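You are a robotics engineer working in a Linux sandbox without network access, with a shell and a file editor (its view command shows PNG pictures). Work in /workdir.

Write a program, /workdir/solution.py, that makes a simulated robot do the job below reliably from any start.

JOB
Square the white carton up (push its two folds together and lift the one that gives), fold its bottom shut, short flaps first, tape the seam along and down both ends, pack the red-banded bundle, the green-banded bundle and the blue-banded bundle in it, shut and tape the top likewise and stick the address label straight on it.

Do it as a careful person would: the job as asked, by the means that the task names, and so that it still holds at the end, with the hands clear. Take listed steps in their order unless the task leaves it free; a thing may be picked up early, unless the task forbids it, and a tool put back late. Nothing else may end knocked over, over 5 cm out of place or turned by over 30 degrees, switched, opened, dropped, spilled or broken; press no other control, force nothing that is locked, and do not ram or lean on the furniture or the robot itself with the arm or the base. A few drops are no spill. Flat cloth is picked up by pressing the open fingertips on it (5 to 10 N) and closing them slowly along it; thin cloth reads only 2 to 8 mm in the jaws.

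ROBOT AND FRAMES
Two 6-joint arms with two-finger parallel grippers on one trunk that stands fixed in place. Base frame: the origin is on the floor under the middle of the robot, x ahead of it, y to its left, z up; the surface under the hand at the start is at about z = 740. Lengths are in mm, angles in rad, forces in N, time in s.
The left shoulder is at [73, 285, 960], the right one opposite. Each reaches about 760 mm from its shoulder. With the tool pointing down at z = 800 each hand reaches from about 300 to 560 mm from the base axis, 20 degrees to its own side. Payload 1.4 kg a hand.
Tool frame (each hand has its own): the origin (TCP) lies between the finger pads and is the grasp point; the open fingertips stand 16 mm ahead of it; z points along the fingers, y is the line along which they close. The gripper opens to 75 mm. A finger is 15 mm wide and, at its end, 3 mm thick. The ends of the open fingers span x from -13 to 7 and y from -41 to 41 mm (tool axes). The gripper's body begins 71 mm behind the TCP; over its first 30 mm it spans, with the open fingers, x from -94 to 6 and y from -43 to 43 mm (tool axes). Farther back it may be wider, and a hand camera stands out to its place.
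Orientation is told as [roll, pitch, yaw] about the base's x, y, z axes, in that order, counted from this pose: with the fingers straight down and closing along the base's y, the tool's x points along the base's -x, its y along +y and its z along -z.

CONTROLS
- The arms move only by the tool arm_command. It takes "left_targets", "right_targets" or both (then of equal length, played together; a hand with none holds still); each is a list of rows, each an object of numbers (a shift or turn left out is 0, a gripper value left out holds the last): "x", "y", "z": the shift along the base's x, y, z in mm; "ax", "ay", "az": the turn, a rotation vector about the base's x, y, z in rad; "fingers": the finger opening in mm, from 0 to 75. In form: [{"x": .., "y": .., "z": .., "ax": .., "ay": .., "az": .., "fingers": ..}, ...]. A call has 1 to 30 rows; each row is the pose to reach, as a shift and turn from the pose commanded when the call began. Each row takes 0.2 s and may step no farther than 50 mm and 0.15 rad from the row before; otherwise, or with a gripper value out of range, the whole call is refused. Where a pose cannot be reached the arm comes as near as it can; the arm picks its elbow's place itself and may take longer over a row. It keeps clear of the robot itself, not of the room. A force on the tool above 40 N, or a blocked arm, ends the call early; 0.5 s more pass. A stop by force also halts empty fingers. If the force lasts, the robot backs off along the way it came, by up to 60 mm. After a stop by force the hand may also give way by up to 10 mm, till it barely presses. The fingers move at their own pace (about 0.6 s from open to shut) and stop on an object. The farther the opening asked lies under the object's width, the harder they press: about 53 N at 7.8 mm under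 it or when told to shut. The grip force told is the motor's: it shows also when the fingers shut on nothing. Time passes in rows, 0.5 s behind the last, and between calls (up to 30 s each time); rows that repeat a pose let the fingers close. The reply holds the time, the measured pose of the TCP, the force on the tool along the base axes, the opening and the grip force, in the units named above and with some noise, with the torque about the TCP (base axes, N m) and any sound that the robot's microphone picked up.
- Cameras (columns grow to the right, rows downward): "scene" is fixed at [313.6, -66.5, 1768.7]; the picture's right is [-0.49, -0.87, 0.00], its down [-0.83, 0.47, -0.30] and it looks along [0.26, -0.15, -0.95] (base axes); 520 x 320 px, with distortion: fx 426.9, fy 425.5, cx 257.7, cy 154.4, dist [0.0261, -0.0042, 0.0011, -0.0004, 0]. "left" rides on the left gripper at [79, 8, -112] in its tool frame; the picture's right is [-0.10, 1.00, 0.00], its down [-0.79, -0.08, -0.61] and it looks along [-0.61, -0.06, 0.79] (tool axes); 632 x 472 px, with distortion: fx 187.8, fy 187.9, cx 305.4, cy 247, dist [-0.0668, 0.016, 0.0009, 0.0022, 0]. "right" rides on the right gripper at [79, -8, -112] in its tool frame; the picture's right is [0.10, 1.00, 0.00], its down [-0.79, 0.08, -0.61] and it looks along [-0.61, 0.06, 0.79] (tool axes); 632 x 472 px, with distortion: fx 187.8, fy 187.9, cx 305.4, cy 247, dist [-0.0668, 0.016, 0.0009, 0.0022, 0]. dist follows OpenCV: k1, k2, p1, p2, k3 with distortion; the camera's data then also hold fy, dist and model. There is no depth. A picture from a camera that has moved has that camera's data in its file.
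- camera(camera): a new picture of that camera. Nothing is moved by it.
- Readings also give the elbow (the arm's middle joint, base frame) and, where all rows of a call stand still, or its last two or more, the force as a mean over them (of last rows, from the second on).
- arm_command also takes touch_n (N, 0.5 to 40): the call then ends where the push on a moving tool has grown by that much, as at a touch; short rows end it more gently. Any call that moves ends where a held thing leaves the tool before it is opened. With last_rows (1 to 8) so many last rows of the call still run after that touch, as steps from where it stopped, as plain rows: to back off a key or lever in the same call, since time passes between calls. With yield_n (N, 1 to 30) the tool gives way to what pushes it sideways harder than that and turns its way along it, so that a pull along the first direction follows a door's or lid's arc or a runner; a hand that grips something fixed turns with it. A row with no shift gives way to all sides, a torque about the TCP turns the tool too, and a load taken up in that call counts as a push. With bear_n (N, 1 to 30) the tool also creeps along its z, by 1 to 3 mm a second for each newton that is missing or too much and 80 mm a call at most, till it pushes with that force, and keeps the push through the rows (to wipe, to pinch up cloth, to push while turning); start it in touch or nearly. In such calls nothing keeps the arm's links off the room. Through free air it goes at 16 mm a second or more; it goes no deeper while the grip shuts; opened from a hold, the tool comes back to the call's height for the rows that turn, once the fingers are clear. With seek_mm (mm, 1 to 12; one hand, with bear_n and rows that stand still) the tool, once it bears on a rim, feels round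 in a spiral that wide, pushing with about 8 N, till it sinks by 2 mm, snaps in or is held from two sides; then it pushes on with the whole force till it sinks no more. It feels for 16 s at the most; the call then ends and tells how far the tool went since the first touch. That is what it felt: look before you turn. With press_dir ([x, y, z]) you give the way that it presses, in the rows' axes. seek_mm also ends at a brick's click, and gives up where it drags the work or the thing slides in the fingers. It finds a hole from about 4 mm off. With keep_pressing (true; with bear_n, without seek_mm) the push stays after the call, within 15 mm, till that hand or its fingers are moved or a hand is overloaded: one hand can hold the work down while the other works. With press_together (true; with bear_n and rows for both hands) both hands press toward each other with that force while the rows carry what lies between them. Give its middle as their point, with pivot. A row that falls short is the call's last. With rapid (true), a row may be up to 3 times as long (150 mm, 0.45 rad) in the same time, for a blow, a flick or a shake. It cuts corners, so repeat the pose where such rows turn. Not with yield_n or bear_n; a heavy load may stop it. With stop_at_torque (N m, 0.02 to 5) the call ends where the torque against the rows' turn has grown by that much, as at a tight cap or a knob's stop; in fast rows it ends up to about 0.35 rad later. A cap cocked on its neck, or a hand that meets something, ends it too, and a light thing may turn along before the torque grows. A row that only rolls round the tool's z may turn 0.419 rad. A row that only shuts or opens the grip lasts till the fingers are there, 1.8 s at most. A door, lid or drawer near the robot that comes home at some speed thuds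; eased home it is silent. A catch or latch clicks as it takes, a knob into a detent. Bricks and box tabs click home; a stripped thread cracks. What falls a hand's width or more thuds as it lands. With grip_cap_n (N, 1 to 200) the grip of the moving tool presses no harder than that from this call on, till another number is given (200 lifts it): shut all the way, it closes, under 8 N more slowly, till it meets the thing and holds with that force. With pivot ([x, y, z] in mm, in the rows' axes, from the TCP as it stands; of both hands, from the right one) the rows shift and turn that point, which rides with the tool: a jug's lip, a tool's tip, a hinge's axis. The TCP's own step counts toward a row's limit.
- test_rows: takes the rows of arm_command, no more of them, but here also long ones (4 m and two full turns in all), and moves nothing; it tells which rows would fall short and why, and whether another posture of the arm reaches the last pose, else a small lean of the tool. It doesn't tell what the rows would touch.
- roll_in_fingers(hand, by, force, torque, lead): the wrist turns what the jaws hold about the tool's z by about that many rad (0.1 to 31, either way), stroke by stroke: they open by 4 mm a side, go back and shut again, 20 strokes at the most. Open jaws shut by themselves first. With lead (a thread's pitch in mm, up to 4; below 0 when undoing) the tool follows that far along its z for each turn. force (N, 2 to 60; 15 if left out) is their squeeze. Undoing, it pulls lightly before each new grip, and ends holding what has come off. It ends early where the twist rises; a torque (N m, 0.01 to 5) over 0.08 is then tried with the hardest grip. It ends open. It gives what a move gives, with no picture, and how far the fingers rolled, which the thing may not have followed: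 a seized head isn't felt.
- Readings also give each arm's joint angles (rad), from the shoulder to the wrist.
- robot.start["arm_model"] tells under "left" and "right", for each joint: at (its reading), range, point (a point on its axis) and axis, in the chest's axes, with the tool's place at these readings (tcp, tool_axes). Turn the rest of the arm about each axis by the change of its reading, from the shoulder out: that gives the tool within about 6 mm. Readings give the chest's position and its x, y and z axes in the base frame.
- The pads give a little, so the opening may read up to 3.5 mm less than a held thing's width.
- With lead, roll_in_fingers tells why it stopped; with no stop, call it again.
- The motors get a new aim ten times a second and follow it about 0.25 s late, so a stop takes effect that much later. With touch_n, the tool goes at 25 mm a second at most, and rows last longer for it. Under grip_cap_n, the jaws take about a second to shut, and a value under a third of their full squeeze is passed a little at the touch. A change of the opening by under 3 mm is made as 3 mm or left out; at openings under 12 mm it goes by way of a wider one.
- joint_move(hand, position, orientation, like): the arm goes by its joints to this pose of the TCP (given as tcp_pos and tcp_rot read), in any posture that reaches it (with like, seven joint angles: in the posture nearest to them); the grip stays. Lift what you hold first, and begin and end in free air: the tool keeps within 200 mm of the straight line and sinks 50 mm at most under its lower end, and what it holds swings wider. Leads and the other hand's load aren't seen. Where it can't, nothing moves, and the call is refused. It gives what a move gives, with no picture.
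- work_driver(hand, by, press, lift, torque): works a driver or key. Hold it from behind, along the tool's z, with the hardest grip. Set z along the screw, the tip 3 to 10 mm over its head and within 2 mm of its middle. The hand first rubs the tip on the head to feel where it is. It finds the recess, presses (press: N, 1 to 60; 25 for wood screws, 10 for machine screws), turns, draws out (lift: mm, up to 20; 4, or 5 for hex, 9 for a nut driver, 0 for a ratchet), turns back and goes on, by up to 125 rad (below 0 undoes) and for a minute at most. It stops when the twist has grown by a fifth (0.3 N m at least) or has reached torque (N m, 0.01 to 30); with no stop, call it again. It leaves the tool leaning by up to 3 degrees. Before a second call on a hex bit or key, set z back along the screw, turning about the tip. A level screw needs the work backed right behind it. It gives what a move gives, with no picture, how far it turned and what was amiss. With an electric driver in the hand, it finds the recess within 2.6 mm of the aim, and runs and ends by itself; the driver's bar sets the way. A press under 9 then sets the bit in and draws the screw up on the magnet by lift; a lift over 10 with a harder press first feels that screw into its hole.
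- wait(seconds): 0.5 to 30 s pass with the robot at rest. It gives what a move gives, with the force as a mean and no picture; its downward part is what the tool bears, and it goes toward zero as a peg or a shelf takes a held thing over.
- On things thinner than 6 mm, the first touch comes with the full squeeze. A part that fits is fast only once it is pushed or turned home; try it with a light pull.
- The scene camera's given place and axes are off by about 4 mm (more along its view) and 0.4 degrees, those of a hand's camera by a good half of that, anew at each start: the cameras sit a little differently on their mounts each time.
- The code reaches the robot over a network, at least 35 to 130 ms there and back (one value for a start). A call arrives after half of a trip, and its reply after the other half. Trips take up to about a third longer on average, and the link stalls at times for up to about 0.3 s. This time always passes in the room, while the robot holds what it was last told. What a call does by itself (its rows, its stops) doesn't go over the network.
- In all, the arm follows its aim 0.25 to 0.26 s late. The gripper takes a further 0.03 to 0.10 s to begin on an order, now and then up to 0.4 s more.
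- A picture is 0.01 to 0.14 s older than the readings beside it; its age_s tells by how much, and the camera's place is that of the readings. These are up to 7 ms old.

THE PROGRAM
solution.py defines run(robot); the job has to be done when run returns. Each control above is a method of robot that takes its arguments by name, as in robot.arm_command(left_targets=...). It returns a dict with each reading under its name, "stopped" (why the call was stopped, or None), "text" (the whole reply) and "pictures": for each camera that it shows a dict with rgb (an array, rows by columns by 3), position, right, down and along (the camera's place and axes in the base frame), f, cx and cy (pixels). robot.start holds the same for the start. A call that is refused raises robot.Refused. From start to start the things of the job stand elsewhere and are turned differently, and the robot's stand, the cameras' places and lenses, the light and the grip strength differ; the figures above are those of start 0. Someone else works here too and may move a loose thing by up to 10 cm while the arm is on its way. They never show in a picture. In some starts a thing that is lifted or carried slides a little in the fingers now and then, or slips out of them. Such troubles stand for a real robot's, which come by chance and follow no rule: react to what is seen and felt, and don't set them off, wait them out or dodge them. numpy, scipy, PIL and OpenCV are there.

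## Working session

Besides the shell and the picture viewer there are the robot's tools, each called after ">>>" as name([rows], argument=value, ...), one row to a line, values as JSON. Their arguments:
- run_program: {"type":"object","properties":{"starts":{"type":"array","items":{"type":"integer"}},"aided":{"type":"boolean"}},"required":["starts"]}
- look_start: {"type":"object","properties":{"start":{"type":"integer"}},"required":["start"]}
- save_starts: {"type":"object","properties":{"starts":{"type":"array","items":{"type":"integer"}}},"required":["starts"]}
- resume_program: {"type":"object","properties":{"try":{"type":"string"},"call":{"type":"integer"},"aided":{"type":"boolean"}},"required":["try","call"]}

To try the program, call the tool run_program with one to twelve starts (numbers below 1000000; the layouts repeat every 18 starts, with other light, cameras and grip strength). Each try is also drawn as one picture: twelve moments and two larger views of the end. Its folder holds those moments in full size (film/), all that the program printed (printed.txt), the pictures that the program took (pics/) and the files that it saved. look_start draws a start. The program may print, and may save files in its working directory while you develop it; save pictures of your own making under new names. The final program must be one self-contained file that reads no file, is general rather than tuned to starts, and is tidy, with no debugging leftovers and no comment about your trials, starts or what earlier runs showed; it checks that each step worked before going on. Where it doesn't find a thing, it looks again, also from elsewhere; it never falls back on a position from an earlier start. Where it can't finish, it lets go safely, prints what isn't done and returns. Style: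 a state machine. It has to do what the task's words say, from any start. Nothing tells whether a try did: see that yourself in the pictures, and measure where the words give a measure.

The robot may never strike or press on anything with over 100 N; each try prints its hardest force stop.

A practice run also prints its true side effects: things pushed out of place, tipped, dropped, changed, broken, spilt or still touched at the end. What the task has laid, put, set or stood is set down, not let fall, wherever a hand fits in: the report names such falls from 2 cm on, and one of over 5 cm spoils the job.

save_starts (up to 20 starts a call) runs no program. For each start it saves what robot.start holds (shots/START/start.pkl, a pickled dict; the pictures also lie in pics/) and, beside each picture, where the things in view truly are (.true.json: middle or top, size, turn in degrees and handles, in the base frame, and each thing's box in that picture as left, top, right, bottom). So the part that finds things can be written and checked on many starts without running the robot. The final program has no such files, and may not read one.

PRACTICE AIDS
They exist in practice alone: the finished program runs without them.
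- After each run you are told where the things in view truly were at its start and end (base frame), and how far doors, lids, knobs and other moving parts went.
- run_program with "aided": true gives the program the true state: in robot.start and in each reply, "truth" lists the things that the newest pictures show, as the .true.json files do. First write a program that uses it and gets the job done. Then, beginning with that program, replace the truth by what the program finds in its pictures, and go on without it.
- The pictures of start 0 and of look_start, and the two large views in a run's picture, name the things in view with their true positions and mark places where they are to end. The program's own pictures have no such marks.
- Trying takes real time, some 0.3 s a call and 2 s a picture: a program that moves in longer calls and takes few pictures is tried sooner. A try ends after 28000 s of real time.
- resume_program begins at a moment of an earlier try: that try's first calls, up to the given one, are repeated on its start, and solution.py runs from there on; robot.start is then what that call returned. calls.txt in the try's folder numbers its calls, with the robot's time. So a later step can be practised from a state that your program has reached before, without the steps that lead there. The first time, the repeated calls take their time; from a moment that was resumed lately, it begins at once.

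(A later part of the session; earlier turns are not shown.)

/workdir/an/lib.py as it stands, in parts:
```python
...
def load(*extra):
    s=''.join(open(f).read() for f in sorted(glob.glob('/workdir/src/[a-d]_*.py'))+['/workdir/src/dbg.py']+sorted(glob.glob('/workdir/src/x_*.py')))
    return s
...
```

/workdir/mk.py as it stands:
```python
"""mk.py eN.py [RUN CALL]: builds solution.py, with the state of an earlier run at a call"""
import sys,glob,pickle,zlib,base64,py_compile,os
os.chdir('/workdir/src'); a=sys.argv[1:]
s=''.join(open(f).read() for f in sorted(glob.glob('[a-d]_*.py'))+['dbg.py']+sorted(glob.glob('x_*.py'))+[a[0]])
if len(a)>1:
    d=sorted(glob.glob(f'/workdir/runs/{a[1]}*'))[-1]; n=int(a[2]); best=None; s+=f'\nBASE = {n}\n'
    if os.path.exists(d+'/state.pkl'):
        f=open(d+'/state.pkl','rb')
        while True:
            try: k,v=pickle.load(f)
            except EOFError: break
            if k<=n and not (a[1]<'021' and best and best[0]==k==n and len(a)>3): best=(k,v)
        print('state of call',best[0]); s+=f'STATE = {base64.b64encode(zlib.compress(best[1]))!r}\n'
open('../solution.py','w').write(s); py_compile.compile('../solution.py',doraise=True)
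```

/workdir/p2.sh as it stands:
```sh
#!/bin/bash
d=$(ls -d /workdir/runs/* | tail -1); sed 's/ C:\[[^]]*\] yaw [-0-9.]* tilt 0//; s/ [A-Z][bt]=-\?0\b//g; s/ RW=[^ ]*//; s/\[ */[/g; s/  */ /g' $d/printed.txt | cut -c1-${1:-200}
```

```bash
cd /workdir && cat src/x_*.py; for f in e27 e30 e31 e32 e33 e39 e40; do echo "#### $f"; cat src/$f.py; done; cat mk.sh dry.py
```

```text
def pinch_fold(b, K, side, end, arms, top=50, press=3):
    K0 = K.at(Pose()); G, names = pinches(K0, [(side, end)], depth=2, steps=6); G = K0.flap(side, end).inverse() @ G
    A = np.linspace(K.angles[side, end], top * DEG, 5); opts = []
    room = np.min([hand_room(K0.folded({(side, end): a}), K0.flap(side, end, a) @ G, o, f'carton {side} flap {end}') for a, o in ((A[0], 24), (A[2], 24), (A[-1], 3))], 0)
    drop(b, K)
    for arm in arms:
        r = np.min([b.rate(arm, K.flap(side, end, a) @ G, opening=24, touching=True) for a in A[::2]] + [room / 6], 0); opts.append((r.max(), arm, r.argmax()))
    r, arm, k = max(opts, key=lambda o: o[0]); print('pinch fold', arm.name, names[k], round(r, 2), room[k]); put(b, K)
    take(b, K, arm, K0.flap(side, end) @ G[k]); K1 = show_box(b, 'pinched'); M = -K.wall(side, end).R[:, 0]
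    b.follow({arm: [Step(K.flap(side, end, a) @ G[k], -press * Z, moment=M * 330 * min(1, (a - A[0]) / 0.4)) for a in A]}, 60); show_box(b, 'folded'); brief(b, arm)
    P = K.flap(side, end, 0.5 * A[-1]) @ G[k]; b.move(arm, P, speed=60); b.grip(arm, 24); b.shift(arm, -40 * P.R[:, 2])
    if DRY: K = K.folded({(side, end): 24 * DEG}); put(b, K); return K
    return show_box(b, 'free')
def push_plan(b, arm, K, side, end, angles, both, r=58, opening=0, s=0):
    spots, scores = [], []; K0 = K.at(Pose())
    for phi in angles:
        fold = {(n, end): max(phi * DEG, K.angles[n, end]) for n in (side, both)}; K2 = K.folded(fold); f = K2.flap(side, end); drop(b, K)
        spot = f.at([s, r, 6]); P = Pose(spot - TURNS @ TIP, TURNS); score = b.rate(arm, P, opening=opening, ignore=('arm',)); ok = np.flatnonzero(score > 0)
        B = hand_balls(opening); B = B[B[:, 2] < 0]; c = P[ok].at(B[:, :3]); room = np.min([(t.distance(c) - B[:, 3]).min(-1) for t in K2.blocks().values()], 0)
        half = (c - K.pose.p) @ b.away[arm] - B[:, 3]
        score[ok] = np.minimum(score[ok], np.minimum(room / 10, (half.min(-1) + 15) / 20)); spots.append((spot, f)); scores.append(score)
    put(b, K); turns, worst = b.sequence(scores, stiff=1.5); print('push', arm.name, side, round(worst, 2), np.array([s.max() for s in scores]), np.round(turns[[0, -1], :, 2] @ K.pose.R, 2).ravel())
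    return [(Pose(p - Rm @ TIP, Rm), f) for (p, f), Rm in zip(spots, turns)]
def absorb(b, arm, gain=0.7):
    limit = np.array([.05, .05, .05, .15, .15, .1])
    arm.trim = np.clip(arm.trim + gain * (arm.reach(arm.aim.pose)[0] - arm.reach(arm.true_pose())[0]), -limit, limit)
def push_pair(b, K, sides, end, angles, r=58, moment=350, places=(0, 0)):
    P = {}; b.away = b.__dict__.get('away') or {a: K.wall(s).R[:, 2] for a, s in zip(b.arms, sides)}
    for arm, side, other, s in zip(b.arms, sides, sides[::-1], places): P[arm] = push_plan(b, arm, K, side, end, angles, other, r, s=s)
    del b.away
    for arm in b.arms: p, f = P[arm][0]; b.travel(arm, p + 15 * f.R[:, 2], 0); b.settle(arm)
    for k, phi in enumerate(angles):
        b.follow({a: [Step(P[a][k][0], -P[a][k][1].R[:, 2] * np.clip((phi - K.angles[s, end] / DEG) / 25, 0, 1) * moment / r)] for a, s in zip(b.arms, sides)}, 60); K2 = show_box(b, phi)
        print('      ', *[np.round(K2.flap(s, end).local(a.true_pose().at(TIP))) for a, s in zip(b.arms, sides)], *[np.round(-a.force @ K2.flap(s, end).R) for a, s in zip(b.arms, sides)], *[np.round(norm(a.true_pose().p - a.aim.pose.p)) for a in b.arms])
        for a in b.arms: absorb(b, a)
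    return P
def home(b, arm): b.travel(arm, Pose([330, 150 if arm is b.left else -420, 1010], READ_UPRIGHT))
def fork_pose(K, side, end, turn_, s, height, opening, gap=1.0):
    """Jaws astride a wall, the outer finger beside it; height of the tips over the crease."""
    W = K.wall(side, end); R = W.R @ turn_
    return Pose(W.at([s, 46.5 + height, BOARD + gap - opening / 2]) - R @ TIP, R)
def crease(b, K, arm, side, end):
    opts = []; K2 = K.folded({(side, end): 170 * DEG}); K0 = K2.at(Pose()); drop(b, K)
    for tau in (-15, -8, 0, 8, 15):
        for sg in (1, -1):
            T = about(Z, tau * DEG) @ axes(-Y, y=sg * Z)
            for s in range(-50, 51, 5):
                P = stack([fork_pose(K, side, end, T, s, h, o) for h, o in ((40, 55), (-28, 40), (-28, 14))])
                others = [t for n, t in K2.blocks().items() if side not in n]; B = hand_balls(40); c = P[1:].at(B[:, :3])
                room = np.min([(t.distance(c) - B[:, 3]).min() for t in others]); opts.append((min(b.rate(arm, P, opening=40).min(), room / 10), tau, s, T, room))
    r, tau, s, T, room = max(opts, key=lambda o: o[0]); print('crease', round(r, 2), tau, s, round(room)); put(b, K)
    b.travel(arm, fork_pose(K, side, end, T, s, 45, 55, 4), 55); b.settle(arm)
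    for h, o, F in ((10, 55, 2), (-8, 50, 6), (-20, 45, 6), (-28, 35, 6), (-28, 22, 4), (-28, 11, 3)):
        b.follow({arm: [Step(fork_pose(K, side, end, T, s, h, o, 2), -F * Z, o)] * 2}, 40); K2 = show_box(b, (h, o)); print('     ', np.round(K2.wall(side, end).local(arm.true_pose().at(TIP)) - [0, 46.5, 0]), arm.opening, arm.squeeze)
        absorb(b, arm, 0.5)
    arm.trim *= 0; b.follow({arm: [Step(fork_pose(K, side, end, T, s, h, o, 4), None, o) for h, o in ((-20, 30), (0, 45), (45, 55))]}, 60)
    if DRY: K = K.folded({(side, end): 92 * DEG}); put(b, K); return K
    return show_box(b, 'free')
def carry_fold(b, K, arm, side, end, goal, top=75, press=3):
    K0 = K.at(Pose()); G, names = pinches(K0, [(side, end)], depth=4, steps=6); G = K0.flap(side, end).inverse() @ G; KG = K.at(goal)
    A = np.linspace(K.angles[side, end], top * DEG, 5)
    room = np.min([hand_room(K0.folded({(side, end): a}), K0.flap(side, end, a) @ G, o, f'carton {side} flap {end}') for a, o in ((A[0], 24), (A[2], 24), (A[-1], 3))], 0); drop(b, K)
    r = np.min([b.rate(arm, F @ G, opening=24, touching=True) for F in [K.flap(side, end)] + [KG.flap(side, end, a) for a in A[::2]]] + [room / 6], 0); k = r.argmax(); print('carry fold', names[k], round(r[k], 2)); put(b, K); g = G[k]
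    take(b, K, arm, K0.flap(side, end) @ g); drop(b, K)
    b.follow({arm: [Step(K.flap(side, end) @ g + 25 * Z), Step(KG.flap(side, end) @ g + 25 * Z), Step(KG.flap(side, end) @ g)]}, 70); b.settle(arm); show_box(b, 'moved'); M = -KG.wall(side, end).R[:, 0]
    b.follow({arm: [Step(KG.flap(side, end, a) @ g, -press * Z, moment=M * 330 * min(1, (a - A[0]) / 0.4)) for a in A]}, 60); show_box(b, 'folded'); brief(b, arm)
    P = KG.flap(side, end, 0.5 * A[-1]) @ g; b.move(arm, P, speed=60); b.grip(arm, 24); b.shift(arm, -40 * P.R[:, 2])
    if DRY: K = KG.folded({(side, end): 37 * DEG}); put(b, K); return K
    return show_box(b, 'free')
ROLLER, ROLLER_R = np.array([110.0, -62, 0]), 12.5
GUN_BALLS = np.array([(26 * math.cos(a), 26 * math.sin(a), 0, 30) for a in np.arange(6) * math.pi / 3] + [(110, -62, z, 13) for z in (-16, 0, 16)] + [(70, -35, z, 18) for z in (-12, 12)]
                     + [(x, -24, 0, 16) for x in range(-70, -181, -22)], float)
def true_gun():
    t = TRUTH['red tape gun']; return Pose(t['centre'], about(Z, t['yaw'] * DEG)) @ Pose([31.4, 6.2, 0])
def gun_grip(x=-90, tilt=0.0, depth=4, flip=1):
    R = about(Y, -tilt * DEG) @ axes(-Z, x=X if flip else -X); return Pose(np.array([x, -24, 0]) + depth * R[:, 2], R)
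def gun_pose(centre, t, alpha):
    """the roller's centre, the way of travel, and the handle's angle above it"""
    a = alpha * DEG; x = -(math.cos(a) * t + math.sin(a) * Z); y = -math.sin(a) * t + math.cos(a) * Z; R = np.column_stack([x, y, np.cross(x, y)])
    return Pose(centre - R @ ROLLER, R)
def look_at(b, arm, spot, eye, wide=25):
    """a pose from which the camera, near eye, sees the spot"""
    cam = np.array([79, 8 * arm.side, -112.]); view = unit([-0.1, 0, 1]); eyes = eye + np.random.default_rng(0).normal(0, wide, (12, 3)); P = []
    for e in eyes:
        ok = TURNS[(TURNS @ view) @ unit(spot - e) > 0.96]; P.append((e - ok @ cam, ok))
    P = Pose(np.vstack([p[0] for p in P]), np.vstack([p[1] for p in P])); r = b.rate(arm, P); print('look', round(r.max(), 2)); return P[int((r + 0.1 * P.R[:, 2, 0]).argmax())]
def gun_truth(b):
    for t in b.reply.get('truth') or []:
        if 'tape' in t['name']: print('    ', {k: v for k, v in t.items() if k not in ('box',)})
IRON = Pose([-7, 0, 16], axes([-0.725, 0, 0.69], y=Y))    # the flat back of the fingers: x toward the tips, z out of it
def stack(P): return Pose([p.p for p in P], [p.R for p in P])
def iron_pose(spot, way, lean, back):
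    """The back of the fingers lies on a spot, this far behind their tips, which point along way; lean tilts its push."""
    return Pose(spot, axes(lean - Z, x=way)) @ Pose([back, 0, 0]) @ IRON.inverse()
def iron_arc(K, side, end, angles, way, s=0, back=25, slope=0.3):
    out = []; inward = -K.wall(side).R[:, 2]
    for phi in angles:
        out.append(iron_pose(K.flap(side, end, phi).at([s, FLAP, BOARD * math.sin(phi)]), way, inward * slope * max(0, 1 - phi / (50 * DEG)), back))
    return out
EDGE = np.array([7.0, 0, 16])
def wall(): return TRUTH['white carton left wall']['now']
def edge_pose(C, side, tilt, lean=0.0, gap=0.0):
    z = np.array([-side * math.tan(tilt), lean, -1]); R = C.R @ axes(z, x=-side * X)
    return Pose(C.at([side * (185 + gap), 0, 15 * math.sin(tilt) + 3 * abs(lean)]) - R @ EDGE, R)
def fold_poses(b, arm, K, side, end, angles, r=60, places=(-35, 0, 35), steepest=0.75, **kw):
    spots, scores = [], []; was = dict(K.angles)
    for phi in angles:
        K.angles[side, end] = phi * DEG
        if kw.get('both'): K.angles[kw['both'], end] = phi * DEG
        put(b, K); f = K.flap(side, end, phi * DEG)
        opts = [f.at([s, r, 6]) for s in places]; spots.append((opts, f))
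        steep = np.clip(steepest + (TURNS[:, :, 2] @ f.R[:, 2]), 0, None) + kw.get('cost', 0)
        scores.append([b.fitness(arm, p, opening=0, ignore=kw.get('ignore', ())) - steep for p in opts])
    K.angles = was; put(b, K)
    res = [b.sequence([s[k] for s in scores]) for k in range(len(places))]; k = int(np.argmax([r[1] for r in res])); print('fold', [round(float(r[1]), 2) for r in res])
    return [(Pose(o[k] - Rm @ TIP, Rm), f) for (o, f), Rm in zip(spots, res[k][0])]
def level(P):
    """nearest pose that stands level"""
    R = P.R.copy(); k = int(np.abs(R[2]).argmax()); up = np.sign(R[2, k]) * R[:, k]
    return Pose(P.p, turn(np.cross(up, Z)) @ R)
def lathe(b, K, goal, angle, spot, force=8):
    L, R = b.left, b.right; start = K.pose; n = int(abs(angle) / (16 * DEG)) + 1; height = TABLE + 165
    end = Pose(goal.p, goal.R @ about(X, -angle)); path = [start]
    for t in np.linspace(0, 1, n + 1):
        P = start.toward(end, t); P = Pose([P.p[0], P.p[1], height], P.R @ about(X, t * angle)); path.append(P)
    path.append(goal)
    O = [(a, r) for a in (0, 12, -12, 25, -25, 40, -40) for r in range(0, 360, 15)]
    grips = [tip_pose(Pose(R=about(X, r * DEG)), about(X, -r * DEG) @ (spot + [-113 - 7 * abs(math.sin(a * DEG)), 0, 0]), (math.cos(a * DEG), 0, math.sin(a * DEG)), y=Y) for a, r in O]
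    G = Pose([g.p for g in grips], [g.R for g in grips]); sl, sr = [], []
    for P in path:
        K.pose = P; put(b, K); sl.append(b.rate(L, P @ G, opening=44, touching=True, ignore=('arm',)))
        sr.append(b.fitness(R, P.at(spot + [116, 0, 0]), opening=0, ignore=('arm',)) - np.clip(0.6 + TURNS[:, :, 2] @ P.R[:, 0], 0, None))
    sl = np.min(sl, 0) - np.array([abs(a) / 200 for a, r in O]); g = grips[int(sl.argmax())]; turns, worst = b.sequence(sr, stiff=2); print('lathe', sl.max(), O[int(sl.argmax())], worst, turns[0][:, 2] @ start.R, turns[-1][:, 2] @ goal.R)
    K.pose = start; put(b, K)
    PL = [P @ g for P in path]; PR = [Pose(P.at(spot + [116, 0, 0]) - T @ TIP, T) for P, T in zip(path, turns)]; xs = [P.R[:, 0] for P in path]
    b.travel(R, PR[0] + 22 * xs[0], 0); b.travel(L, PL[0] + -22 * xs[0], 44)
    b.follow({L: [Step(PL[0] + -2 * xs[0])], R: [Step(PR[0] + 2 * xs[0])]}, 40); show_box(b, 'near')
    def step(k, F, d=0): return {L: Step(PL[k] + d * Z, F * xs[k]), R: Step(PR[k] + d * Z, -F * xs[k])}
    def go(*steps, speed=100): b.follow({a: [s[a] for s in steps] for a in b.arms}, speed); F = show_box(b).pose; brief(b, L, F); brief(b, R, F)
    go(step(0, force), speed=40); go(step(1, force)); [go(step(k, force), speed=70) for k in range(2, len(path) - 1)]
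    go(step(-1, force, 10), step(-1, force, -2), speed=50); go(step(-1, 0), speed=40)
    b.follow({L: [Step(PL[-1] + -25 * xs[-1])], R: [Step(PR[-1] + 25 * xs[-1])]}, 60); return show_box(b, 'done')
def pinches(K, flaps, depth=10, steps=8):
    """Tool poses in the carton's frame that take a flap by an edge."""
    out, names = [], []
    for side, end in flaps:
        f = K.at(Pose()).flap(side, end); w = (HALF[1] if SIDES[side][0] else HALF[0]) - 3
        spots = [((s * (w - 18), FLAP - depth), -Y) for s in np.linspace(-1, 1, 7)] + [((s * (w - depth), r), -s * X) for s in (1, -1) for r in (45, 60)]
        for (s, r), inward in spots:
            for a in range(-75, 76, steps):
                for sg in (1, -1):
                    R = axes(about(Z, a * DEG) @ inward, y=sg * Z)
                    out.append(f @ Pose(np.array([s, r, 1.5]) - R @ [-3, 0, 4], R)); names.append((side, end, round(s), r, 'free' if inward[1] else 'side', a, sg))
    return Pose([p.p for p in out], [p.R for p in out]), names
def lying(x, y, yaw): return Pose([x, y, TABLE + 78], about(Z, yaw * DEG) @ about(X, -90 * DEG))
def s2(x, y, yaw): return Pose([x, y, TABLE + 127.5], about(Z, yaw * DEG) @ about(X, math.pi))
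def box_balls(K):
    pts = []
    for B in K.blocks().values():
        pts += [B.pose.at([a, c, 0]) for a in np.linspace(-1, 1, int(B.half[0] / 22) + 1) * (B.half[0] - 4) for c in np.array([-1, 1]) * (B.half[1] - 4)]
    return np.array(pts)
def grip_scores(b, arm, K, P, G, names, **kw):
    was = K.pose; K.pose = P; put(b, K); own = np.array([f'carton {n[0]} flap {n[1]}' for n in names]); r = np.zeros(len(names))
    for o in set(own): r[own == o] = b.rate(arm, P @ G[own == o], opening=24, touching=True, ignore=('arm', o))
    K.pose = was; put(b, K); return r
def drop(b, K): [b.things.pop(n, None) for n in K.blocks()]
def plan_hold(b, K, flaps, goals, arms, cost=0.0):
    G, names = pinches(K, flaps); opts = []; goals = Pose([g.p for g in goals], [g.R for g in goals])
    for arm in arms:
        put(b, K); r0 = np.minimum(b.rate(arm, K.pose @ G, opening=24, touching=True, ignore=('carton',)), hand_room(K.at(Pose()), G, 24) / 8); keep = np.argsort(-r0)[:50]; drop(b, K)
        E = goals[:, None] @ G[keep]
        r = np.minimum(np.minimum(arm.reach(E)[1], arm.reach(E + 50 * Z)[1]) / 0.25, 1); r = np.minimum(r, r0[keep]) + 0.2 * (r + r0[keep]) - np.reshape(cost, (-1, 1))
        i, j = np.unravel_index(np.argsort(-r, axis=None)[:60], r.shape)
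        r = np.minimum(r[i, j], 1.4 * b.rate(arm, E[i, j], opening=24, touching=True, ignore=('arm',))); k = r.argmax(); opts.append((r[k], arm, keep[j[k]], goals[i[k]]))
    r, arm, k, goal = max(opts, key=lambda o: o[0]); print('hold', arm.name, names[k], round(r, 2), goal.p, round(yaw_of(goal) / DEG)); put(b, K)
    return arm, G[k], goal
def take(b, K, arm, g):
    P = K.pose @ g; b.travel(arm, P + -45 * P.R[:, 2], 30); b.settle(arm); b.move(arm, P, speed=50); b.grip(arm, 0); print('o', arm.opening)
def bring(b, K, arm, g, goal, swing=True):
    K2 = K if DRY else show_box(b, 'grip'); drop(b, K)
    pts = arm.true_pose().local(box_balls(K2)); arm.load = np.c_[pts, np.full(len(pts), 5.0)]
    b.shift(arm, 30 * Z, speed=60); show_box(b, 'up'); drop(b, K); E = goal @ g
    if swing: b.travel(arm, E + 30 * Z, pace=0.7)
    else: b.move(arm, E + 30 * Z)
    show_box(b, 'there'); drop(b, K)
    b.move(arm, E, speed=40); show_box(b, 'down'); brief(b, arm); b.grip(arm, 30); arm.load = np.zeros((0, 4)); b.shift(arm, -45 * E.R[:, 2], speed=60)
    if DRY: K = K.at(goal); put(b, K); return K
    return show_box(b, 'free')
def hand_room(K, G, opening, skip=None):
    B = hand_balls(opening); c = G.at(B[:, :3])
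    return np.min([(t.distance(c) - B[:, 3]).min(-1) for n, t in K.blocks().items() if n != skip], 0)
#### e27
def run(robot):
    b = Body(robot); restore(b); L, R = b.left, b.right
    C = true_flat(); true_things(b); x, y = C.R[:, 0], C.R[:, 1]; b.things['carton'] = block(C, (-185, -127, 0), (185, 127, 12))
    O = (0, .1, .2, .3)
    PL = best(b, L, [tip_pose(C, (-187.6, 0, 1.3 + 7 * l), (math.tan(25 * DEG), l, -1), y=-X) for l in O], cost=np.array(O), opening=0, ignore=('carton',))
    PR = edge_pose(C, 1, 34 * DEG)
    b.travel(R, PR + 12 * x + 25 * Z, 64); b.travel(L, PL + -6 * x + 18 * Z, 0)
    CL = look_flat(b, L, C); CR = look_flat(b, R, C); PL = CL @ C.inverse() @ PL; PR = CR @ C.inverse() @ PR
    b.follow({L: [Step(PL + -5 * x, -5 * Z)], R: [Step(PR + 6 * x, -5 * Z)]}, 25)
    for F, dn, up in ((6, 3, 0), (12, 3, 0), (18, 3, 0), (18, 0, 4), (18, 0, 12), (18, 0, 24)):
        b.follow({L: [Step(PL, F * x - 3 * Z)], R: [Step(PR + up * Z, -F * x - dn * Z, point=EDGE)]}, 30); print(F, up, wall())
        if up == 0 and F < 18: PL = Pose(L.true_pose().p, PL.R); PR = Pose(R.true_pose().p, PR.R)
        if norm(L.true_pose().p - PL.p) > 25: return
    if wall() < 6: return
    t0 = 2 * DEG
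    def arc(t, F, N=0):
        u = math.cos(t) * x + math.sin(t) * Z; d = unit(150 * u + 220 * x)
        r = PR + 150 * (u - math.cos(t0) * x - math.sin(t0) * Z)
        Rl = about(y, -0.2 * t) @ PL.R; l = Pose(PL.at(TIP) - Rl @ TIP, Rl)
        return {L: [Step(l, F * d[0:2] @ np.eye(3)[:2] - 3 * Z)], R: [Step(r, -F * d - N * Z, point=EDGE)]}
    for t, F, N in ((25, 10, 0), (35, 6, 0), (50, 4, 0), (70, 4, 0), (90, 3, 2), (95, 1, 6), (90, 1, 12)):
        b.follow(arc(t * DEG, F, N), 40)
    b.move(L, L.true_pose() + -25 * x + 25 * Z); K = show_box(b); hold = R.aim
    A = (0, 15, 30, 50, 75); P = fold_poses(b, L, K, 'left', -1, A, 62, (0, 25))
    b.travel(L, P[0][0] + 12 * P[0][1].R[:, 2], 0)
    for phi, (p, f) in zip(A, P):
        d = unit((hold.pose.at(EDGE) - p.at(TIP)) * [1, 1, 0]); F = d * min(phi / 25, 1) * 300 / 62 / max(0.7, -d @ f.R[:, 2])
        b.follow({L: [Step(p, F)], R: [Step(hold.pose, hold.push - 0.5 * F, point=EDGE)]}, 50); K2 = show_box(b, phi); brief(b, L, K2.pose @ flap_frame('left', -1, K2.angles['left', -1]))
    b.follow({L: [Step(P[3][0] + 10 * P[3][1].R[:, 2]), Step(P[2][0] + 15 * P[2][1].R[:, 2])], R: [hold]}, 60); show_box(b)
    b.move(R, R.true_pose(), speed=30); b.shift(R, 30 * Z + 20 * x, speed=50); show_box(b, 'free'); snap(b, L); print(' ' * 2500)
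#### e30
def run(robot):
    b = Body(robot); restore(b); L, R = b.left, b.right; true_things(b)
    K = show_box(b); K.pose = level(K.pose); b.travel(R, Pose([330, -420, 1000], READ_UPRIGHT))
    spots = [(x, y, a) for a in range(-60, 0, 6) for x, y in ((450, -150), (470, -110), (440, -110))]
    arm, g, goal = plan_hold(b, K, [('left', -1)], [s2(*s) for s in spots], [L]); take(b, K, arm, g)
    K = bring(b, K, arm, g, goal); K.pose = level(K.pose)
    arm, g, goal = plan_hold(b, K, [('front', -1), ('back', -1)], [s2(440, -160, -72)], [L]); take(b, K, arm, g)
    K = bring(b, K, arm, g, goal); K.pose = level(K.pose); K.skew = 0; put(b, K)
    P = fold_pair(b, K, SHORT, -1, (0, 15, 30, 45, 60, 75, 90, 105, 120, 135))
    b.follow({a: [Step(P[a][k][0] + 8 * P[a][k][1].R[:, 2]) for k in (-1, -3, -4, -5, -6)] for a in b.arms}, 80); show_box(b)
    b.follow({a: [Step(a.aim.pose + 40 * Z)] for a in b.arms}, 80); show_box(b)
    for t in (20,): b.note(robot.wait(seconds=t)); snap(b, L); show_box(b, f'wait {t}')
    print(' ' * 2500)
#### e31
def run(robot):
    b = Body(robot); restore(b); L, R = b.left, b.right
    K = show_box(b); x = K.pose.R[:, 0]; b.move(L, L.true_pose() + -25 * x + 25 * Z); K = show_box(b)
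    b.travel(L, Pose([330, 150, 1000], READ_UPRIGHT)); K = show_box(b); brief(b, R, K.pose, EDGE)
    t0 = math.pi / 2 - K.skew; P = R.true_pose()
    def arc(t, N): return Step(P + 150 * ((math.cos(t * DEG) - math.cos(t0)) * x + (math.sin(t * DEG) - math.sin(t0)) * Z), -N * Z, point=EDGE)
    for t, N in ((100, 6), (110, 3), (120, 2), (135, 2), (135, 2), (120, 1), (105, 1), (95, 0)):
        b.follow({R: [arc(t, N)]}, 50); K = show_box(b, t); brief(b, R, K.pose, EDGE)
    b.shift(R, 30 * Z + 20 * x, speed=50); show_box(b, 'free')
    for t in (3, 10, 30, 30): b.note(robot.wait(seconds=t)); snap(b, L); show_box(b, f'wait {t}')
    print(' ' * 2500)
#### e32
def run(robot):
    b = Body(robot); restore(b); L, R = b.left, b.right
    K = show_box(b); x = K.pose.R[:, 0]; print(R.q)
    t0 = math.pi / 2 - K.skew; P = R.true_pose(); E = P.at(EDGE)
    def arc(t, N, lean=0):
        Rm = about(Z, lean * DEG) @ P.R
        return Step(Pose(E + 150 * ((math.cos(t * DEG) - math.cos(t0)) * x + (math.sin(t * DEG) - math.sin(t0)) * Z) - Rm @ EDGE, Rm), -N * Z, point=EDGE)
    for l in (-12, 12): print(l, R.reach(arc(140, 0, l).pose))
    l = max((-12, 12), key=lambda l: R.reach(arc(140, 0, l).pose)[1])
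    for t, N, le in ((130, 2, l / 2), (140, 2, l), (120, 1, l / 2), (105, 1, 0), (95, 0, 0)):
        b.follow({R: [arc(t, N, le)]}, 50); K = show_box(b, t); brief(b, R, K.pose, EDGE)
    b.shift(R, 30 * Z + 20 * x, speed=50); show_box(b, 'free')
    for t in (3, 10, 30, 30): b.note(robot.wait(seconds=t)); snap(b, R); show_box(b, f'wait {t}')
    print(' ' * 2500)
#### e33
def run(robot):
    b = Body(robot); restore(b); L, R = b.left, b.right
    K = show_box(b); K.pose = level(K.pose)
    K = pinch_fold(b, K, 'right', -1, [R, L]); K.pose = level(K.pose); home(b, R); home(b, L)
    P = push_pair(b, K, SHORT, -1, (22, 33, 44, 55, 66, 78, 90, 105, 120, 135, 145))
    for a in b.arms: a.trim *= 0
    b.follow({a: [Step(P[a][k][0] + 8 * P[a][k][1].R[:, 2]) for k in (-1, -3, -4, -5, -6, -7)] for a in b.arms}, 80); show_box(b)
    b.follow({a: [Step(a.aim.pose + 40 * Z)] for a in b.arms}, 80); show_box(b)
    print(' ' * 2500)
#### e39
def run(robot):
    b = Body(robot); restore(b); L, R = b.left, b.right
    K = show_box(b); K.pose = level(K.pose); home(b, L); home(b, R)
    K = crease(b, K, R, 'right', -1); K.pose = level(K.pose); home(b, R)
    K = pinch_fold(b, K, 'back', -1, [L, R], top=75); K.pose = level(K.pose); home(b, L); home(b, R); snap(b, L); show_box(b)
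    print(' ' * 2500)
#### e40
def run(robot):
    b = Body(robot); restore(b); L, R = b.left, b.right
    K = show_box(b); K.pose = level(K.pose)
    K = carry_fold(b, K, L, 'front', -1, s2(462, -132, -38)); K.pose = level(K.pose); home(b, L)
    G = true_gun(); g = gun_grip(-85, 15); P = G @ g; pt = g.local(ROLLER)
    b.travel(R, P + 70 * Z, 70); b.settle(R); b.things.pop('red tape gun'); b.move(R, P, speed=50); b.settle(R); b.grip(R, 0); print('o', R.opening)
    R.load = np.c_[g.local(GUN_BALLS[:, :3]), GUN_BALLS[:, 3]]; R.weight = (4.0, g.local([0, -8, 0])); b.shift(R, 60 * Z, speed=60)
    t = -K.pose.R[:, 0]; c = K.pose.p + 53.5 * Z; F = Pose(c, axes(Z, x=t))
    def at(s, h, a): return gun_pose(c + s * t + h * Z, t, a) @ g
    b.travel(R, at(-160, -40, 80)); brief(b, R, F, pt); gun_truth(b)
    Rm = axes(-Z * math.cos(0.78) - t * math.sin(0.78), x=t)
    def hold(h, o, f): return Step(Pose(c + 45 * t + h * Z - Rm @ EDGE, Rm), -f * Z, o, EDGE)
    b.travel(L, hold(75, 75, 0).pose, 75); b.settle(L)
    for x in ((45, 75, 0), (25, 70, 6), (10, 55, 11), (0, 44, 14), (0, 44, 17)):
        b.follow({L: [hold(*x)]}, 50); show_box(b, x); brief(b, L, F, EDGE)
    snap(b, L, 'l0'); print(' ' * 2500)
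#!/bin/bash
python3 /workdir/mk.py "$@"
"""dry.py RUN CALL | shots/N : runs solution.py on an ideal kinematic robot, to catch slips in the code"""
import sys,glob,pickle,os,runpy,numpy as np
from scipy.spatial.transform import Rotation as Rot
def log(d):
    out=[]; f=open(d+'/log.pkl','rb')
    while True:
        try: out.append(pickle.load(f))
        except EOFError: return out
U=np.diag([-1.,1,-1])
class Mock:
    class Refused(Exception): pass
    def __init__(s,start):
        s.start=start; s.r=dict(start); s.r['stopped']=None; s.r['text']=''; s.pics=pickle.load(open('/workdir/shots/1/start.pkl','rb'))
        s.P={h:(np.array(start[h+'_tcp_pos'],float),Rot.from_euler('xyz',start[h+'_tcp_rot']).as_matrix()@U) for h in('left','right')}
    def arm_command(s,left_targets=None,right_targets=None,**kw):
        for h,T in(('left',left_targets),('right',right_targets)):
            if not T: continue
            assert len(T)<=30; p0,R0=s.P[h]; pl,Rl=p0,R0
            for t in T:
                p=p0+[t.get(k,0) for k in 'xyz']; R=Rot.from_rotvec([t.get(k,0) for k in('ax','ay','az')]).as_matrix()@R0
                assert np.linalg.norm(p-pl)<=50 and Rot.from_matrix(R@Rl.T).magnitude()<=.15,('step',np.linalg.norm(p-pl),Rot.from_matrix(R@Rl.T).magnitude()); pl,Rl=p,R
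                if 'fingers' in t: s.r[h+'_opening']=t['fingers']
            s.P[h]=(p,R); s.r[h+'_tcp_pos']=list(p); s.r[h+'_tcp_rot']=list(Rot.from_matrix(R@U).as_euler('xyz'))
        return dict(s.r)
    def wait(s,seconds): return dict(s.r)
    def test_rows(s,**k): return dict(text='')
    def camera(s,camera):
        pic=dict(s.pics['pictures'][camera])
        if camera!='scene':
            p0=np.array(s.pics[camera+'_tcp_pos']); R0=Rot.from_euler('xyz',s.pics[camera+'_tcp_rot']).as_matrix()@U; p,R=s.P[camera]
            pic['position']=p+R@R0.T@(pic['position']-p0)
            for k in('right','down','along'): pic[k]=R@R0.T@pic[k]
        return {**s.r,'pictures':{camera:pic}}
if __name__=='__main__':
    a=sys.argv[1]
    if a.startswith('shots'):
        import json
        st=pickle.load(open(a+'/start.pkl','rb')); st['truth']=[t for f in glob.glob(a+'/pics/*.true.json') for t in json.load(open(f))['things']]
    else:
        d=sorted(glob.glob(f'/workdir/runs/{a}*'))[-1]; L=log(d); import re; m=re.findall(r'^BASE = (\d+)',open(d+'/solution.py').read(),re.M); n=int(sys.argv[2])-(int(m[-1]) if m else 0); st={}; T={}
        for l in L[:n+1]:
            st.update(l); T={k:v for k,v in T.items() if 'white carton' not in k or not l.get('truth')}; T.update({t['name']:t for t in l.get('truth') or []})
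        st['truth']=list(T.values())
    os.environ['DRY']='1'; os.makedirs('/tmp/dry',exist_ok=True); os.chdir('/tmp/dry'); os.system('rm -f /tmp/dry/*')
    runpy.run_path('/workdir/solution.py')['run'](Mock(st))
```

```bash
cd /workdir && ls runs | tail -8; ls runs/052_start1 runs/052_start1/film | head -50; cat mk.py; cat film.py show.py; cat an/lib.py src/off.py; tail -5 runs/052_start1/calls.txt
```

```text
045_start1
046_start1
047_start1
048_start1
049_start1
050_start1
051_start1
052_start1
runs/052_start1:
calls.txt
film
film.png
l0.pkl
l0.png
log.pkl
pics
printed.txt
solution.py
state.pkl

runs/052_start1/film:
00_312s.png
01_330s.png
02_330s.png
03_348s.png
04_366s.png
05_366s.png
06_387s.png
07_387s.png
08_407s.png
09_429s.png
10_429s.png
11_432s.png
"""mk.py eN.py [RUN CALL]: builds solution.py, with the state of an earlier run at a call"""
import sys,glob,pickle,zlib,base64,py_compile,os
os.chdir('/workdir/src'); a=sys.argv[1:]
s=''.join(open(f).read() for f in sorted(glob.glob('[a-d]_*.py'))+['dbg.py']+sorted(glob.glob('x_*.py'))+[a[0]])
if len(a)>1:
    d=sorted(glob.glob(f'/workdir/runs/{a[1]}*'))[-1]; n=int(a[2]); best=None; s+=f'\nBASE = {n}\n'
    if os.path.exists(d+'/state.pkl'):
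        f=open(d+'/state.pkl','rb')
        while True:
            try: k,v=pickle.load(f)
            except EOFError: break
            if k<=n and not (a[1]<'021' and best and best[0]==k==n and len(a)>3): best=(k,v)
        print('state of call',best[0]); s+=f'STATE = {base64.b64encode(zlib.compress(best[1]))!r}\n'
open('../solution.py','w').write(s); py_compile.compile('../solution.py',doraise=True)
import cv2,glob,numpy as np,sys
a=sys.argv[1:]; d=sorted(glob.glob('/workdir/runs/'+(a[0] if a and a[0]!='-' else '')+'*'))[-1]; f=sorted(glob.glob(d+'/film/*.png'))
idx=[int(i) for i in a[1:]] or range(0,12,2); n=3 if len(idx)>4 else 2; w=400 if n==3 else 560
ims=[cv2.resize(cv2.imread(f[i]),(w,w*3//4),interpolation=cv2.INTER_AREA) for i in idx]
for im,i in zip(ims,idx): cv2.putText(im,f[i].split('/')[-1][:-4],(3,14),0,0.5,(0,255,255),1)
while len(ims)%n: ims.append(ims[0]*0)
cv2.imwrite('/workdir/v/a.png',np.vstack([np.hstack(ims[i:i+n]) for i in range(0,len(ims),n)]))
import sys,glob,os; sys.path.insert(0,'/workdir/dev')
from vw import *
# usage: show.py run|- names... [-c x0,y0,x1,y1] [-s scale] [-n cols]
a=sys.argv[1:]; opt={'-c':None,'-s':'1','-n':'2','-o':'a'}
for k in opt:
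    if k in a: i=a.index(k); opt[k]=a[i+1]; del a[i:i+2]
d=sorted(glob.glob('/workdir/runs/*'))[-1] if a[0]=='-' else sorted(glob.glob(f'/workdir/runs/{a[0]}*'))[-1]
ims=[]
for n in a[1:]:
  fs=sorted(glob.glob(f'{d}/{n}.png')) or sorted(glob.glob(f'{d}/pics/{n}*.png'))
  for f in fs:
    im=cv2.imread(f)[...,::-1]
    hand=im.shape[:2]==(472,632)
    if opt['-c']: x0,y0,x1,y1=map(int,opt['-c'].split(',')); im=im[y0:y1,x0:x1]
    if hand: im=im[::-1,::-1]
    s=float(opt['-s']); im=cv2.resize(im,None,fx=s,fy=s,interpolation=cv2.INTER_CUBIC if s>1 else cv2.INTER_AREA).copy()
    cv2.putText(im,os.path.basename(f)[:-4],(3,14),0,0.5,(255,255,0),1)
    ims.append(im)
save(f'/workdir/v/{opt["-o"]}.png',tile(ims,int(opt['-n'])))
import glob,pickle,json,os,sys
os.environ['DRY']='1'
def load(*extra):
    s=''.join(open(f).read() for f in sorted(glob.glob('/workdir/src/[a-d]_*.py'))+['/workdir/src/dbg.py']+sorted(glob.glob('/workdir/src/x_*.py')))
    return s
def truth(n):
    return {t['name']:t for f in glob.glob(f'/workdir/shots/{n}/pics/*.true.json') for t in json.load(open(f))['things']}
class Rb:
    def __init__(s,n=1): s.start=pickle.load(open(f'/workdir/shots/{n}/start.pkl','rb'))
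os.makedirs('/tmp/dry',exist_ok=True); os.chdir('/tmp/dry')
# offline helpers
import glob,os,sys
exec(''.join(open(f).read() for f in sorted(glob.glob('/workdir/src/[a-d]_*.py')))+open('/workdir/src/dbg.py').read())
ARMS={'left':Arm('left'),'right':Arm('right')}
def load(f,errors=True):
    d=pickle.load(open(f,'rb')); s=Shot.__new__(Shot); s.arm=ARMS[d['arm']]; s.bent=d['bent']; s.rgb=d['rgb']; s.lens=d['lens']; s.mount=Pose(*d['mount'])
    s.arms={ARMS[k]:v for k,v in d['arms'].items()}; s.truth=d['truth']
    if errors:
        for k,v in d['errors'].items(): ARMS[k].errors=v
    for t in d['truth'] or []: TRUTH[t['name']]=t
    return s
def save(n,im): cv2.imwrite(n,np.ascontiguousarray(im[...,::-1]))
def tile(ims,c):
    h=max(i.shape[0] for i in ims); w=max(i.shape[1] for i in ims)
    W=np.zeros((h*((len(ims)+c-1)//c),w*c,3),np.uint8)
    for k,i in enumerate(ims): W[k//c*h:k//c*h+i.shape[0],k%c*w:k%c*w+i.shape[1]]=i if i.ndim==3 else i[...,None]
    return W
def last(): return sorted(glob.glob('/workdir/runs/*'))[-1]
214 427.3 s arm_command
215 429.1 s arm_command
216 430.5 s arm_command
217 431.8 s arm_command
218 431.9 s camera
```

View /workdir/start0/pics/000_scene.png

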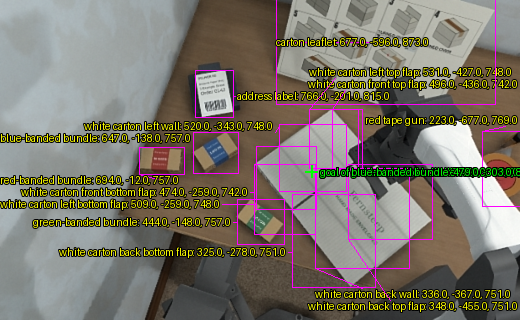

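```bash
cd /workdir && python3 film.py 052 0 3 5 8 9 11 && ./p2.sh | head -40; python3 - <<'E'
import json,glob
T={t['name']:t for f in glob.glob('/workdir/shots/1/pics/*.true.json') for t in json.load(open(f))['things']}
for n,t in T.items():
    if 'flap' in n and 'left top' not in n: continue
    print({k:v for k,v in t.items() if k!='box'})
E
```

```text
[186] box [448. -196. 866.] yaw -76 xz -0.00 zz -1.00 th 87 Lb84 Rb90 Bb37
carry fold ('front', -1, -89, 73.0, 'free', 75, -1) 1.0
o 2.3
[195]moved box [457. -139. 867.] yaw -39 xz 0.01 zz -1.00 th 87 Lb84 Rb90 Fb-2 Bb37
[196]folded box [478. -149. 897.] yaw -38 xz 0.15 zz -0.96 th 90 Lb87 Rb90 Fb50 Bb38
 l [410. -86. 986.] off[19. 4. 50.] F[2. -4. -11.]
[199]free box [454. -142. 866.] yaw -44 xz -0.00 zz -1.00 th 88 Lb88 Rb89 Fb30 Bb37
o 21.7
 r [-160. 2. -38.] off[-0. 2. 2.] F[4. 2. 3.]
 {'name': 'red tape gun', 'centre': [589.0, -286.0, 1032.0], 'size': [307.0, 125.0, 58.0], 'yaw': -37.0, 'tilt': 91, 'foot_top_z': [868.0, 1195.0], 'handles': [[563.0, -263.0, 1120.0]]}
[213](45, 75, 0) box [457. -142. 866.] yaw -44 xz -0.00 zz -1.00 th 88 Lb88 Rb89 Fb29 Bb40
 l [41. 3. 54.] off[-4. 3. 9.] F[-1. 1. -0.]
[214](25, 70, 6) box [462. -136. 866.] yaw -45 xz -0.00 zz -1.00 th 87 Lb88 Rb89 Fb38 Bb37
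 l [51. 11. 15.] off[6. 11. -10.] F[-5. -0. -4.]
[215](10, 55, 11) box [472. -127. 866.] yaw -46 xz 0.00 zz -1.00 th 87 Lb88 Rb89 Ft-2 Fb35 Bb37
 l [56. 16. 1.] off[11. 16. -9.] F[3. -1. -12.]
[216](0, 44, 14) box [475. -118. 866.] yaw -43 xz 0.00 zz -1.00 th 87 Lb88 Rb89 Ft-3 Fb36 Bb37
 l [56. 17. 1.] off[11. 17. 1.] F[0. -1. -18.]
[217](0, 44, 17) box [475. -118. 866.] yaw -43 xz 0.00 zz -1.00 th 87 Lb88 Rb89 Ft-3 Fb37 Bb37
 l [56. 17. 1.] off[11. 17. 1.] F[-5. -1. -20.]
 
{'name': 'red-banded bundle', 'centre': [689.0, 39.0, 757.0], 'size': [98.0, 55.0, 34.0], 'yaw': 144.0, 'tilt': 0, 'foot_top_z': [740.0, 774.0]}
{'name': 'white carton inside', 'top': [359.0, -190.0, 818.0], 'size': [208.0, 138.0], 'yaw': -107.0}
{'name': 'green-banded bundle', 'centre': [497.0, -15.0, 757.0], 'size': [98.0, 55.0, 34.0], 'yaw': 33.0, 'tilt': 0, 'foot_top_z': [740.0, 774.0]}
{'name': 'blue-banded bundle', 'centre': [592.0, -75.0, 757.0], 'size': [98.0, 55.0, 34.0], 'yaw': -135.0, 'tilt': 0, 'foot_top_z': [740.0, 774.0]}
{'name': 'address label', 'centre': [763.0, -82.0, 815.0], 'size': [76.0, 114.0, 0.0], 'yaw': -155.0, 'tilt': 0, 'foot_top_z': [814.0, 816.0]}
{'name': 'white carton left wall', 'centre': [412.0, -169.0, 748.0], 'moves': 'turns', 'axis': [-0.96, 0.29, 0.0], 'pivot': [391.0, -241.0, 749.0], 'now': 2.0, 'shut_open': [90.0, 0.0]}
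{'name': 'white carton back wall', 'centre': [359.0, -346.0, 751.0], 'moves': 'turns', 'axis': [-0.96, 0.29, 0.0], 'pivot': [328.0, -452.0, 749.0], 'now': 178.0, 'shut_open': [90.0, 0.0]}
{'name': 'white carton left top flap', 'centre': [494.0, -193.0, 748.0], 'handles': [[522.0, -202.0, 748.0]], 'moves': 'turns', 'axis': [0.29, 0.96, -0.03], 'pivot': [457.0, -182.0, 748.0], 'now': 0.0, 'shut_open': [90.0, 0.0]}
{'name': 'red tape gun', 'centre': [199.0, -571.0, 769.0], 'size': [307.0, 125.0, 58.0], 'yaw': -15.0, 'tilt': 0, 'foot_top_z': [740.0, 798.0], 'handles': [[104.0, -564.0, 769.0]]}
{'name': 'carton leaflet', 'centre': [647.0, -493.0, 873.0], 'size': [420.0, 193.0, 265.0], 'yaw': -129.0, 'tilt': 0, 'foot_top_z': [740.0, 1005.0]}
```

View /workdir/v/a.png

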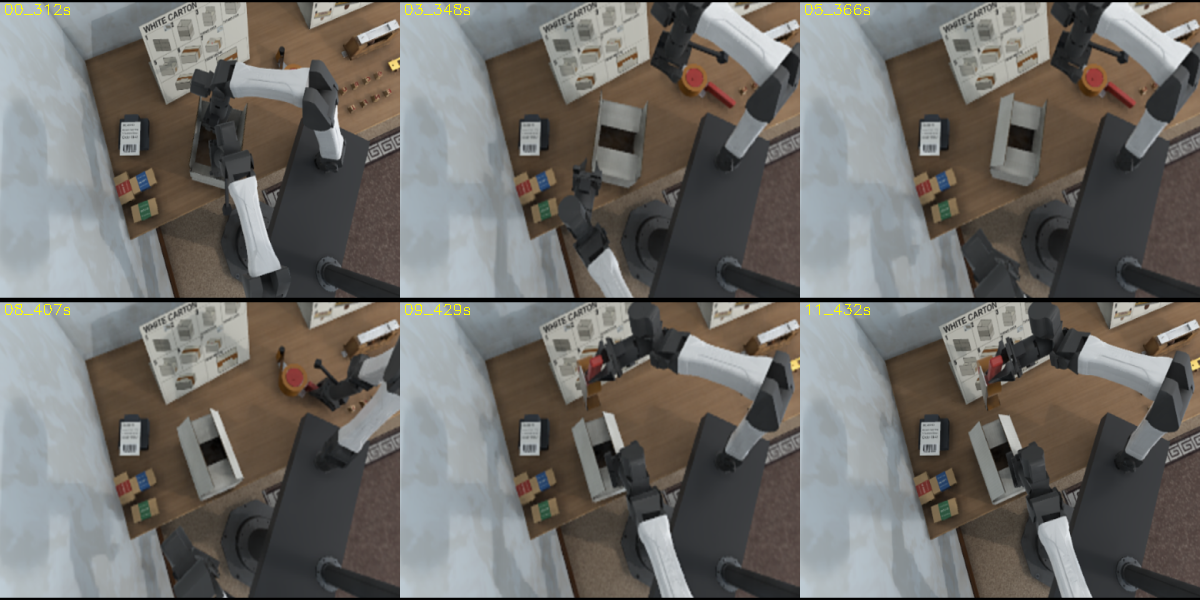

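```bash
cd /workdir && ls runs/04[6-9]*/*.png runs/050*/*.png | tr '\n' ' '; ls v | tr '\n' ' '; cat src/e35.py src/e36.py
```

```text
runs/046_start1/film.png runs/046_start1/g0.png runs/046_start1/g1.png runs/046_start1/g2.png runs/046_start1/g3.png runs/046_start1/g4.png runs/046_start1/l0.png runs/046_start1/l2.png runs/046_start1/l3.png runs/046_start1/l4.png runs/046_start1/l5.png runs/047_start1/film.png runs/047_start1/l0.png runs/047_start1/l1.png runs/047_start1/l2.png runs/047_start1/l3.png runs/047_start1/l4.png runs/047_start1/l5.png runs/047_start1/l6.png runs/047_start1/l7.png runs/048_start1/film.png runs/048_start1/l4.png runs/048_start1/l5.png runs/048_start1/l6.png runs/048_start1/l7.png runs/049_start1/film.png runs/050_start1/film.png a.png b.png c__start1.png c__start7.png c_start11.png c_start25.png scenes0.png scenes1.png def run(robot):
    b = Body(robot); restore(b); L, R = b.left, b.right
    C = true_flat(); g = gun_grip(-85, 15); t = about(Z, 120 * DEG) @ X; pt = g.local(ROLLER)
    def at(s, h, a): return gun_pose(C.at([60, 30, 10 + ROLLER_R + h]) + (s - 20) * t, t, a) @ g
    n = np.cross(t, Z); spot = C.at([60, 30, 20]) + 50 * t
    b.travel(L, look_at(b, L, spot, spot + 190 * n * np.sign(n[1]) * 0.5 + 130 * t + 110 * Z, 25)); snap(b, L, 'l0')
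    for k, (s, h, a, F) in enumerate([(130, 0, 60, 3), (150, 20, 60, 0), (170, 25, 60, 0), (170, 25, 90, 0), (170, 25, 115, 0), (170, 25, 130, 0), (170, 50, 130, 0)]):
        try: b.move(R, at(s, h, a), push=-F * Z, point=pt, speed=40)
        except Failed as e: print(e); continue
        print(s, h, a, F); brief(b, R, C, pt); snap(b, L, f'l{k + 1}'); print(true_flat().p)
    print(' ' * 2500)
def run(robot):
    b = Body(robot); restore(b); L, R = b.left, b.right
    C = true_flat(); g = gun_grip(-85, 15); t = about(Z, 120 * DEG) @ X; pt = g.local(ROLLER)
    def at(s, h, a): return gun_pose(C.at([60, 30, 10 + ROLLER_R + h]) + (s - 20) * t, t, a) @ g
    n = np.cross(t, Z); spot = C.at([60, 30, 20]) + 30 * t; R.trim *= 0
    def go(s, h, a, F):
        b.follow({R: [Step(at(s, h, a), (3.5 - F) * Z, point=pt)]}, 50); print(s, h, a, F, end=''); brief(b, R, C, pt)
    go(0, 40, 80, 0)
    b.travel(L, look_at(b, L, spot + 60 * Z, spot + 170 * n + 200 * t + 150 * Z, 25)); 
    for k, x in enumerate([(0, 0, 80, 3), (0, 0, 80, 8), (0, 0, 80, 14), (30, 0, 80, 14), (70, 0, 80, 14), (100, 0, 80, 8), (120, 10, 80, 0), (130, 30, 80, 0)]):
        go(*x)
        if k > 3: snap(b, L, f'l{k}'); gun_truth(b)
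    print(' ' * 2500)
```

```bash
cd /workdir && python3 show.py 046 g0 g2 g3 l3 -s 0.95
```

```text
(no output)
```

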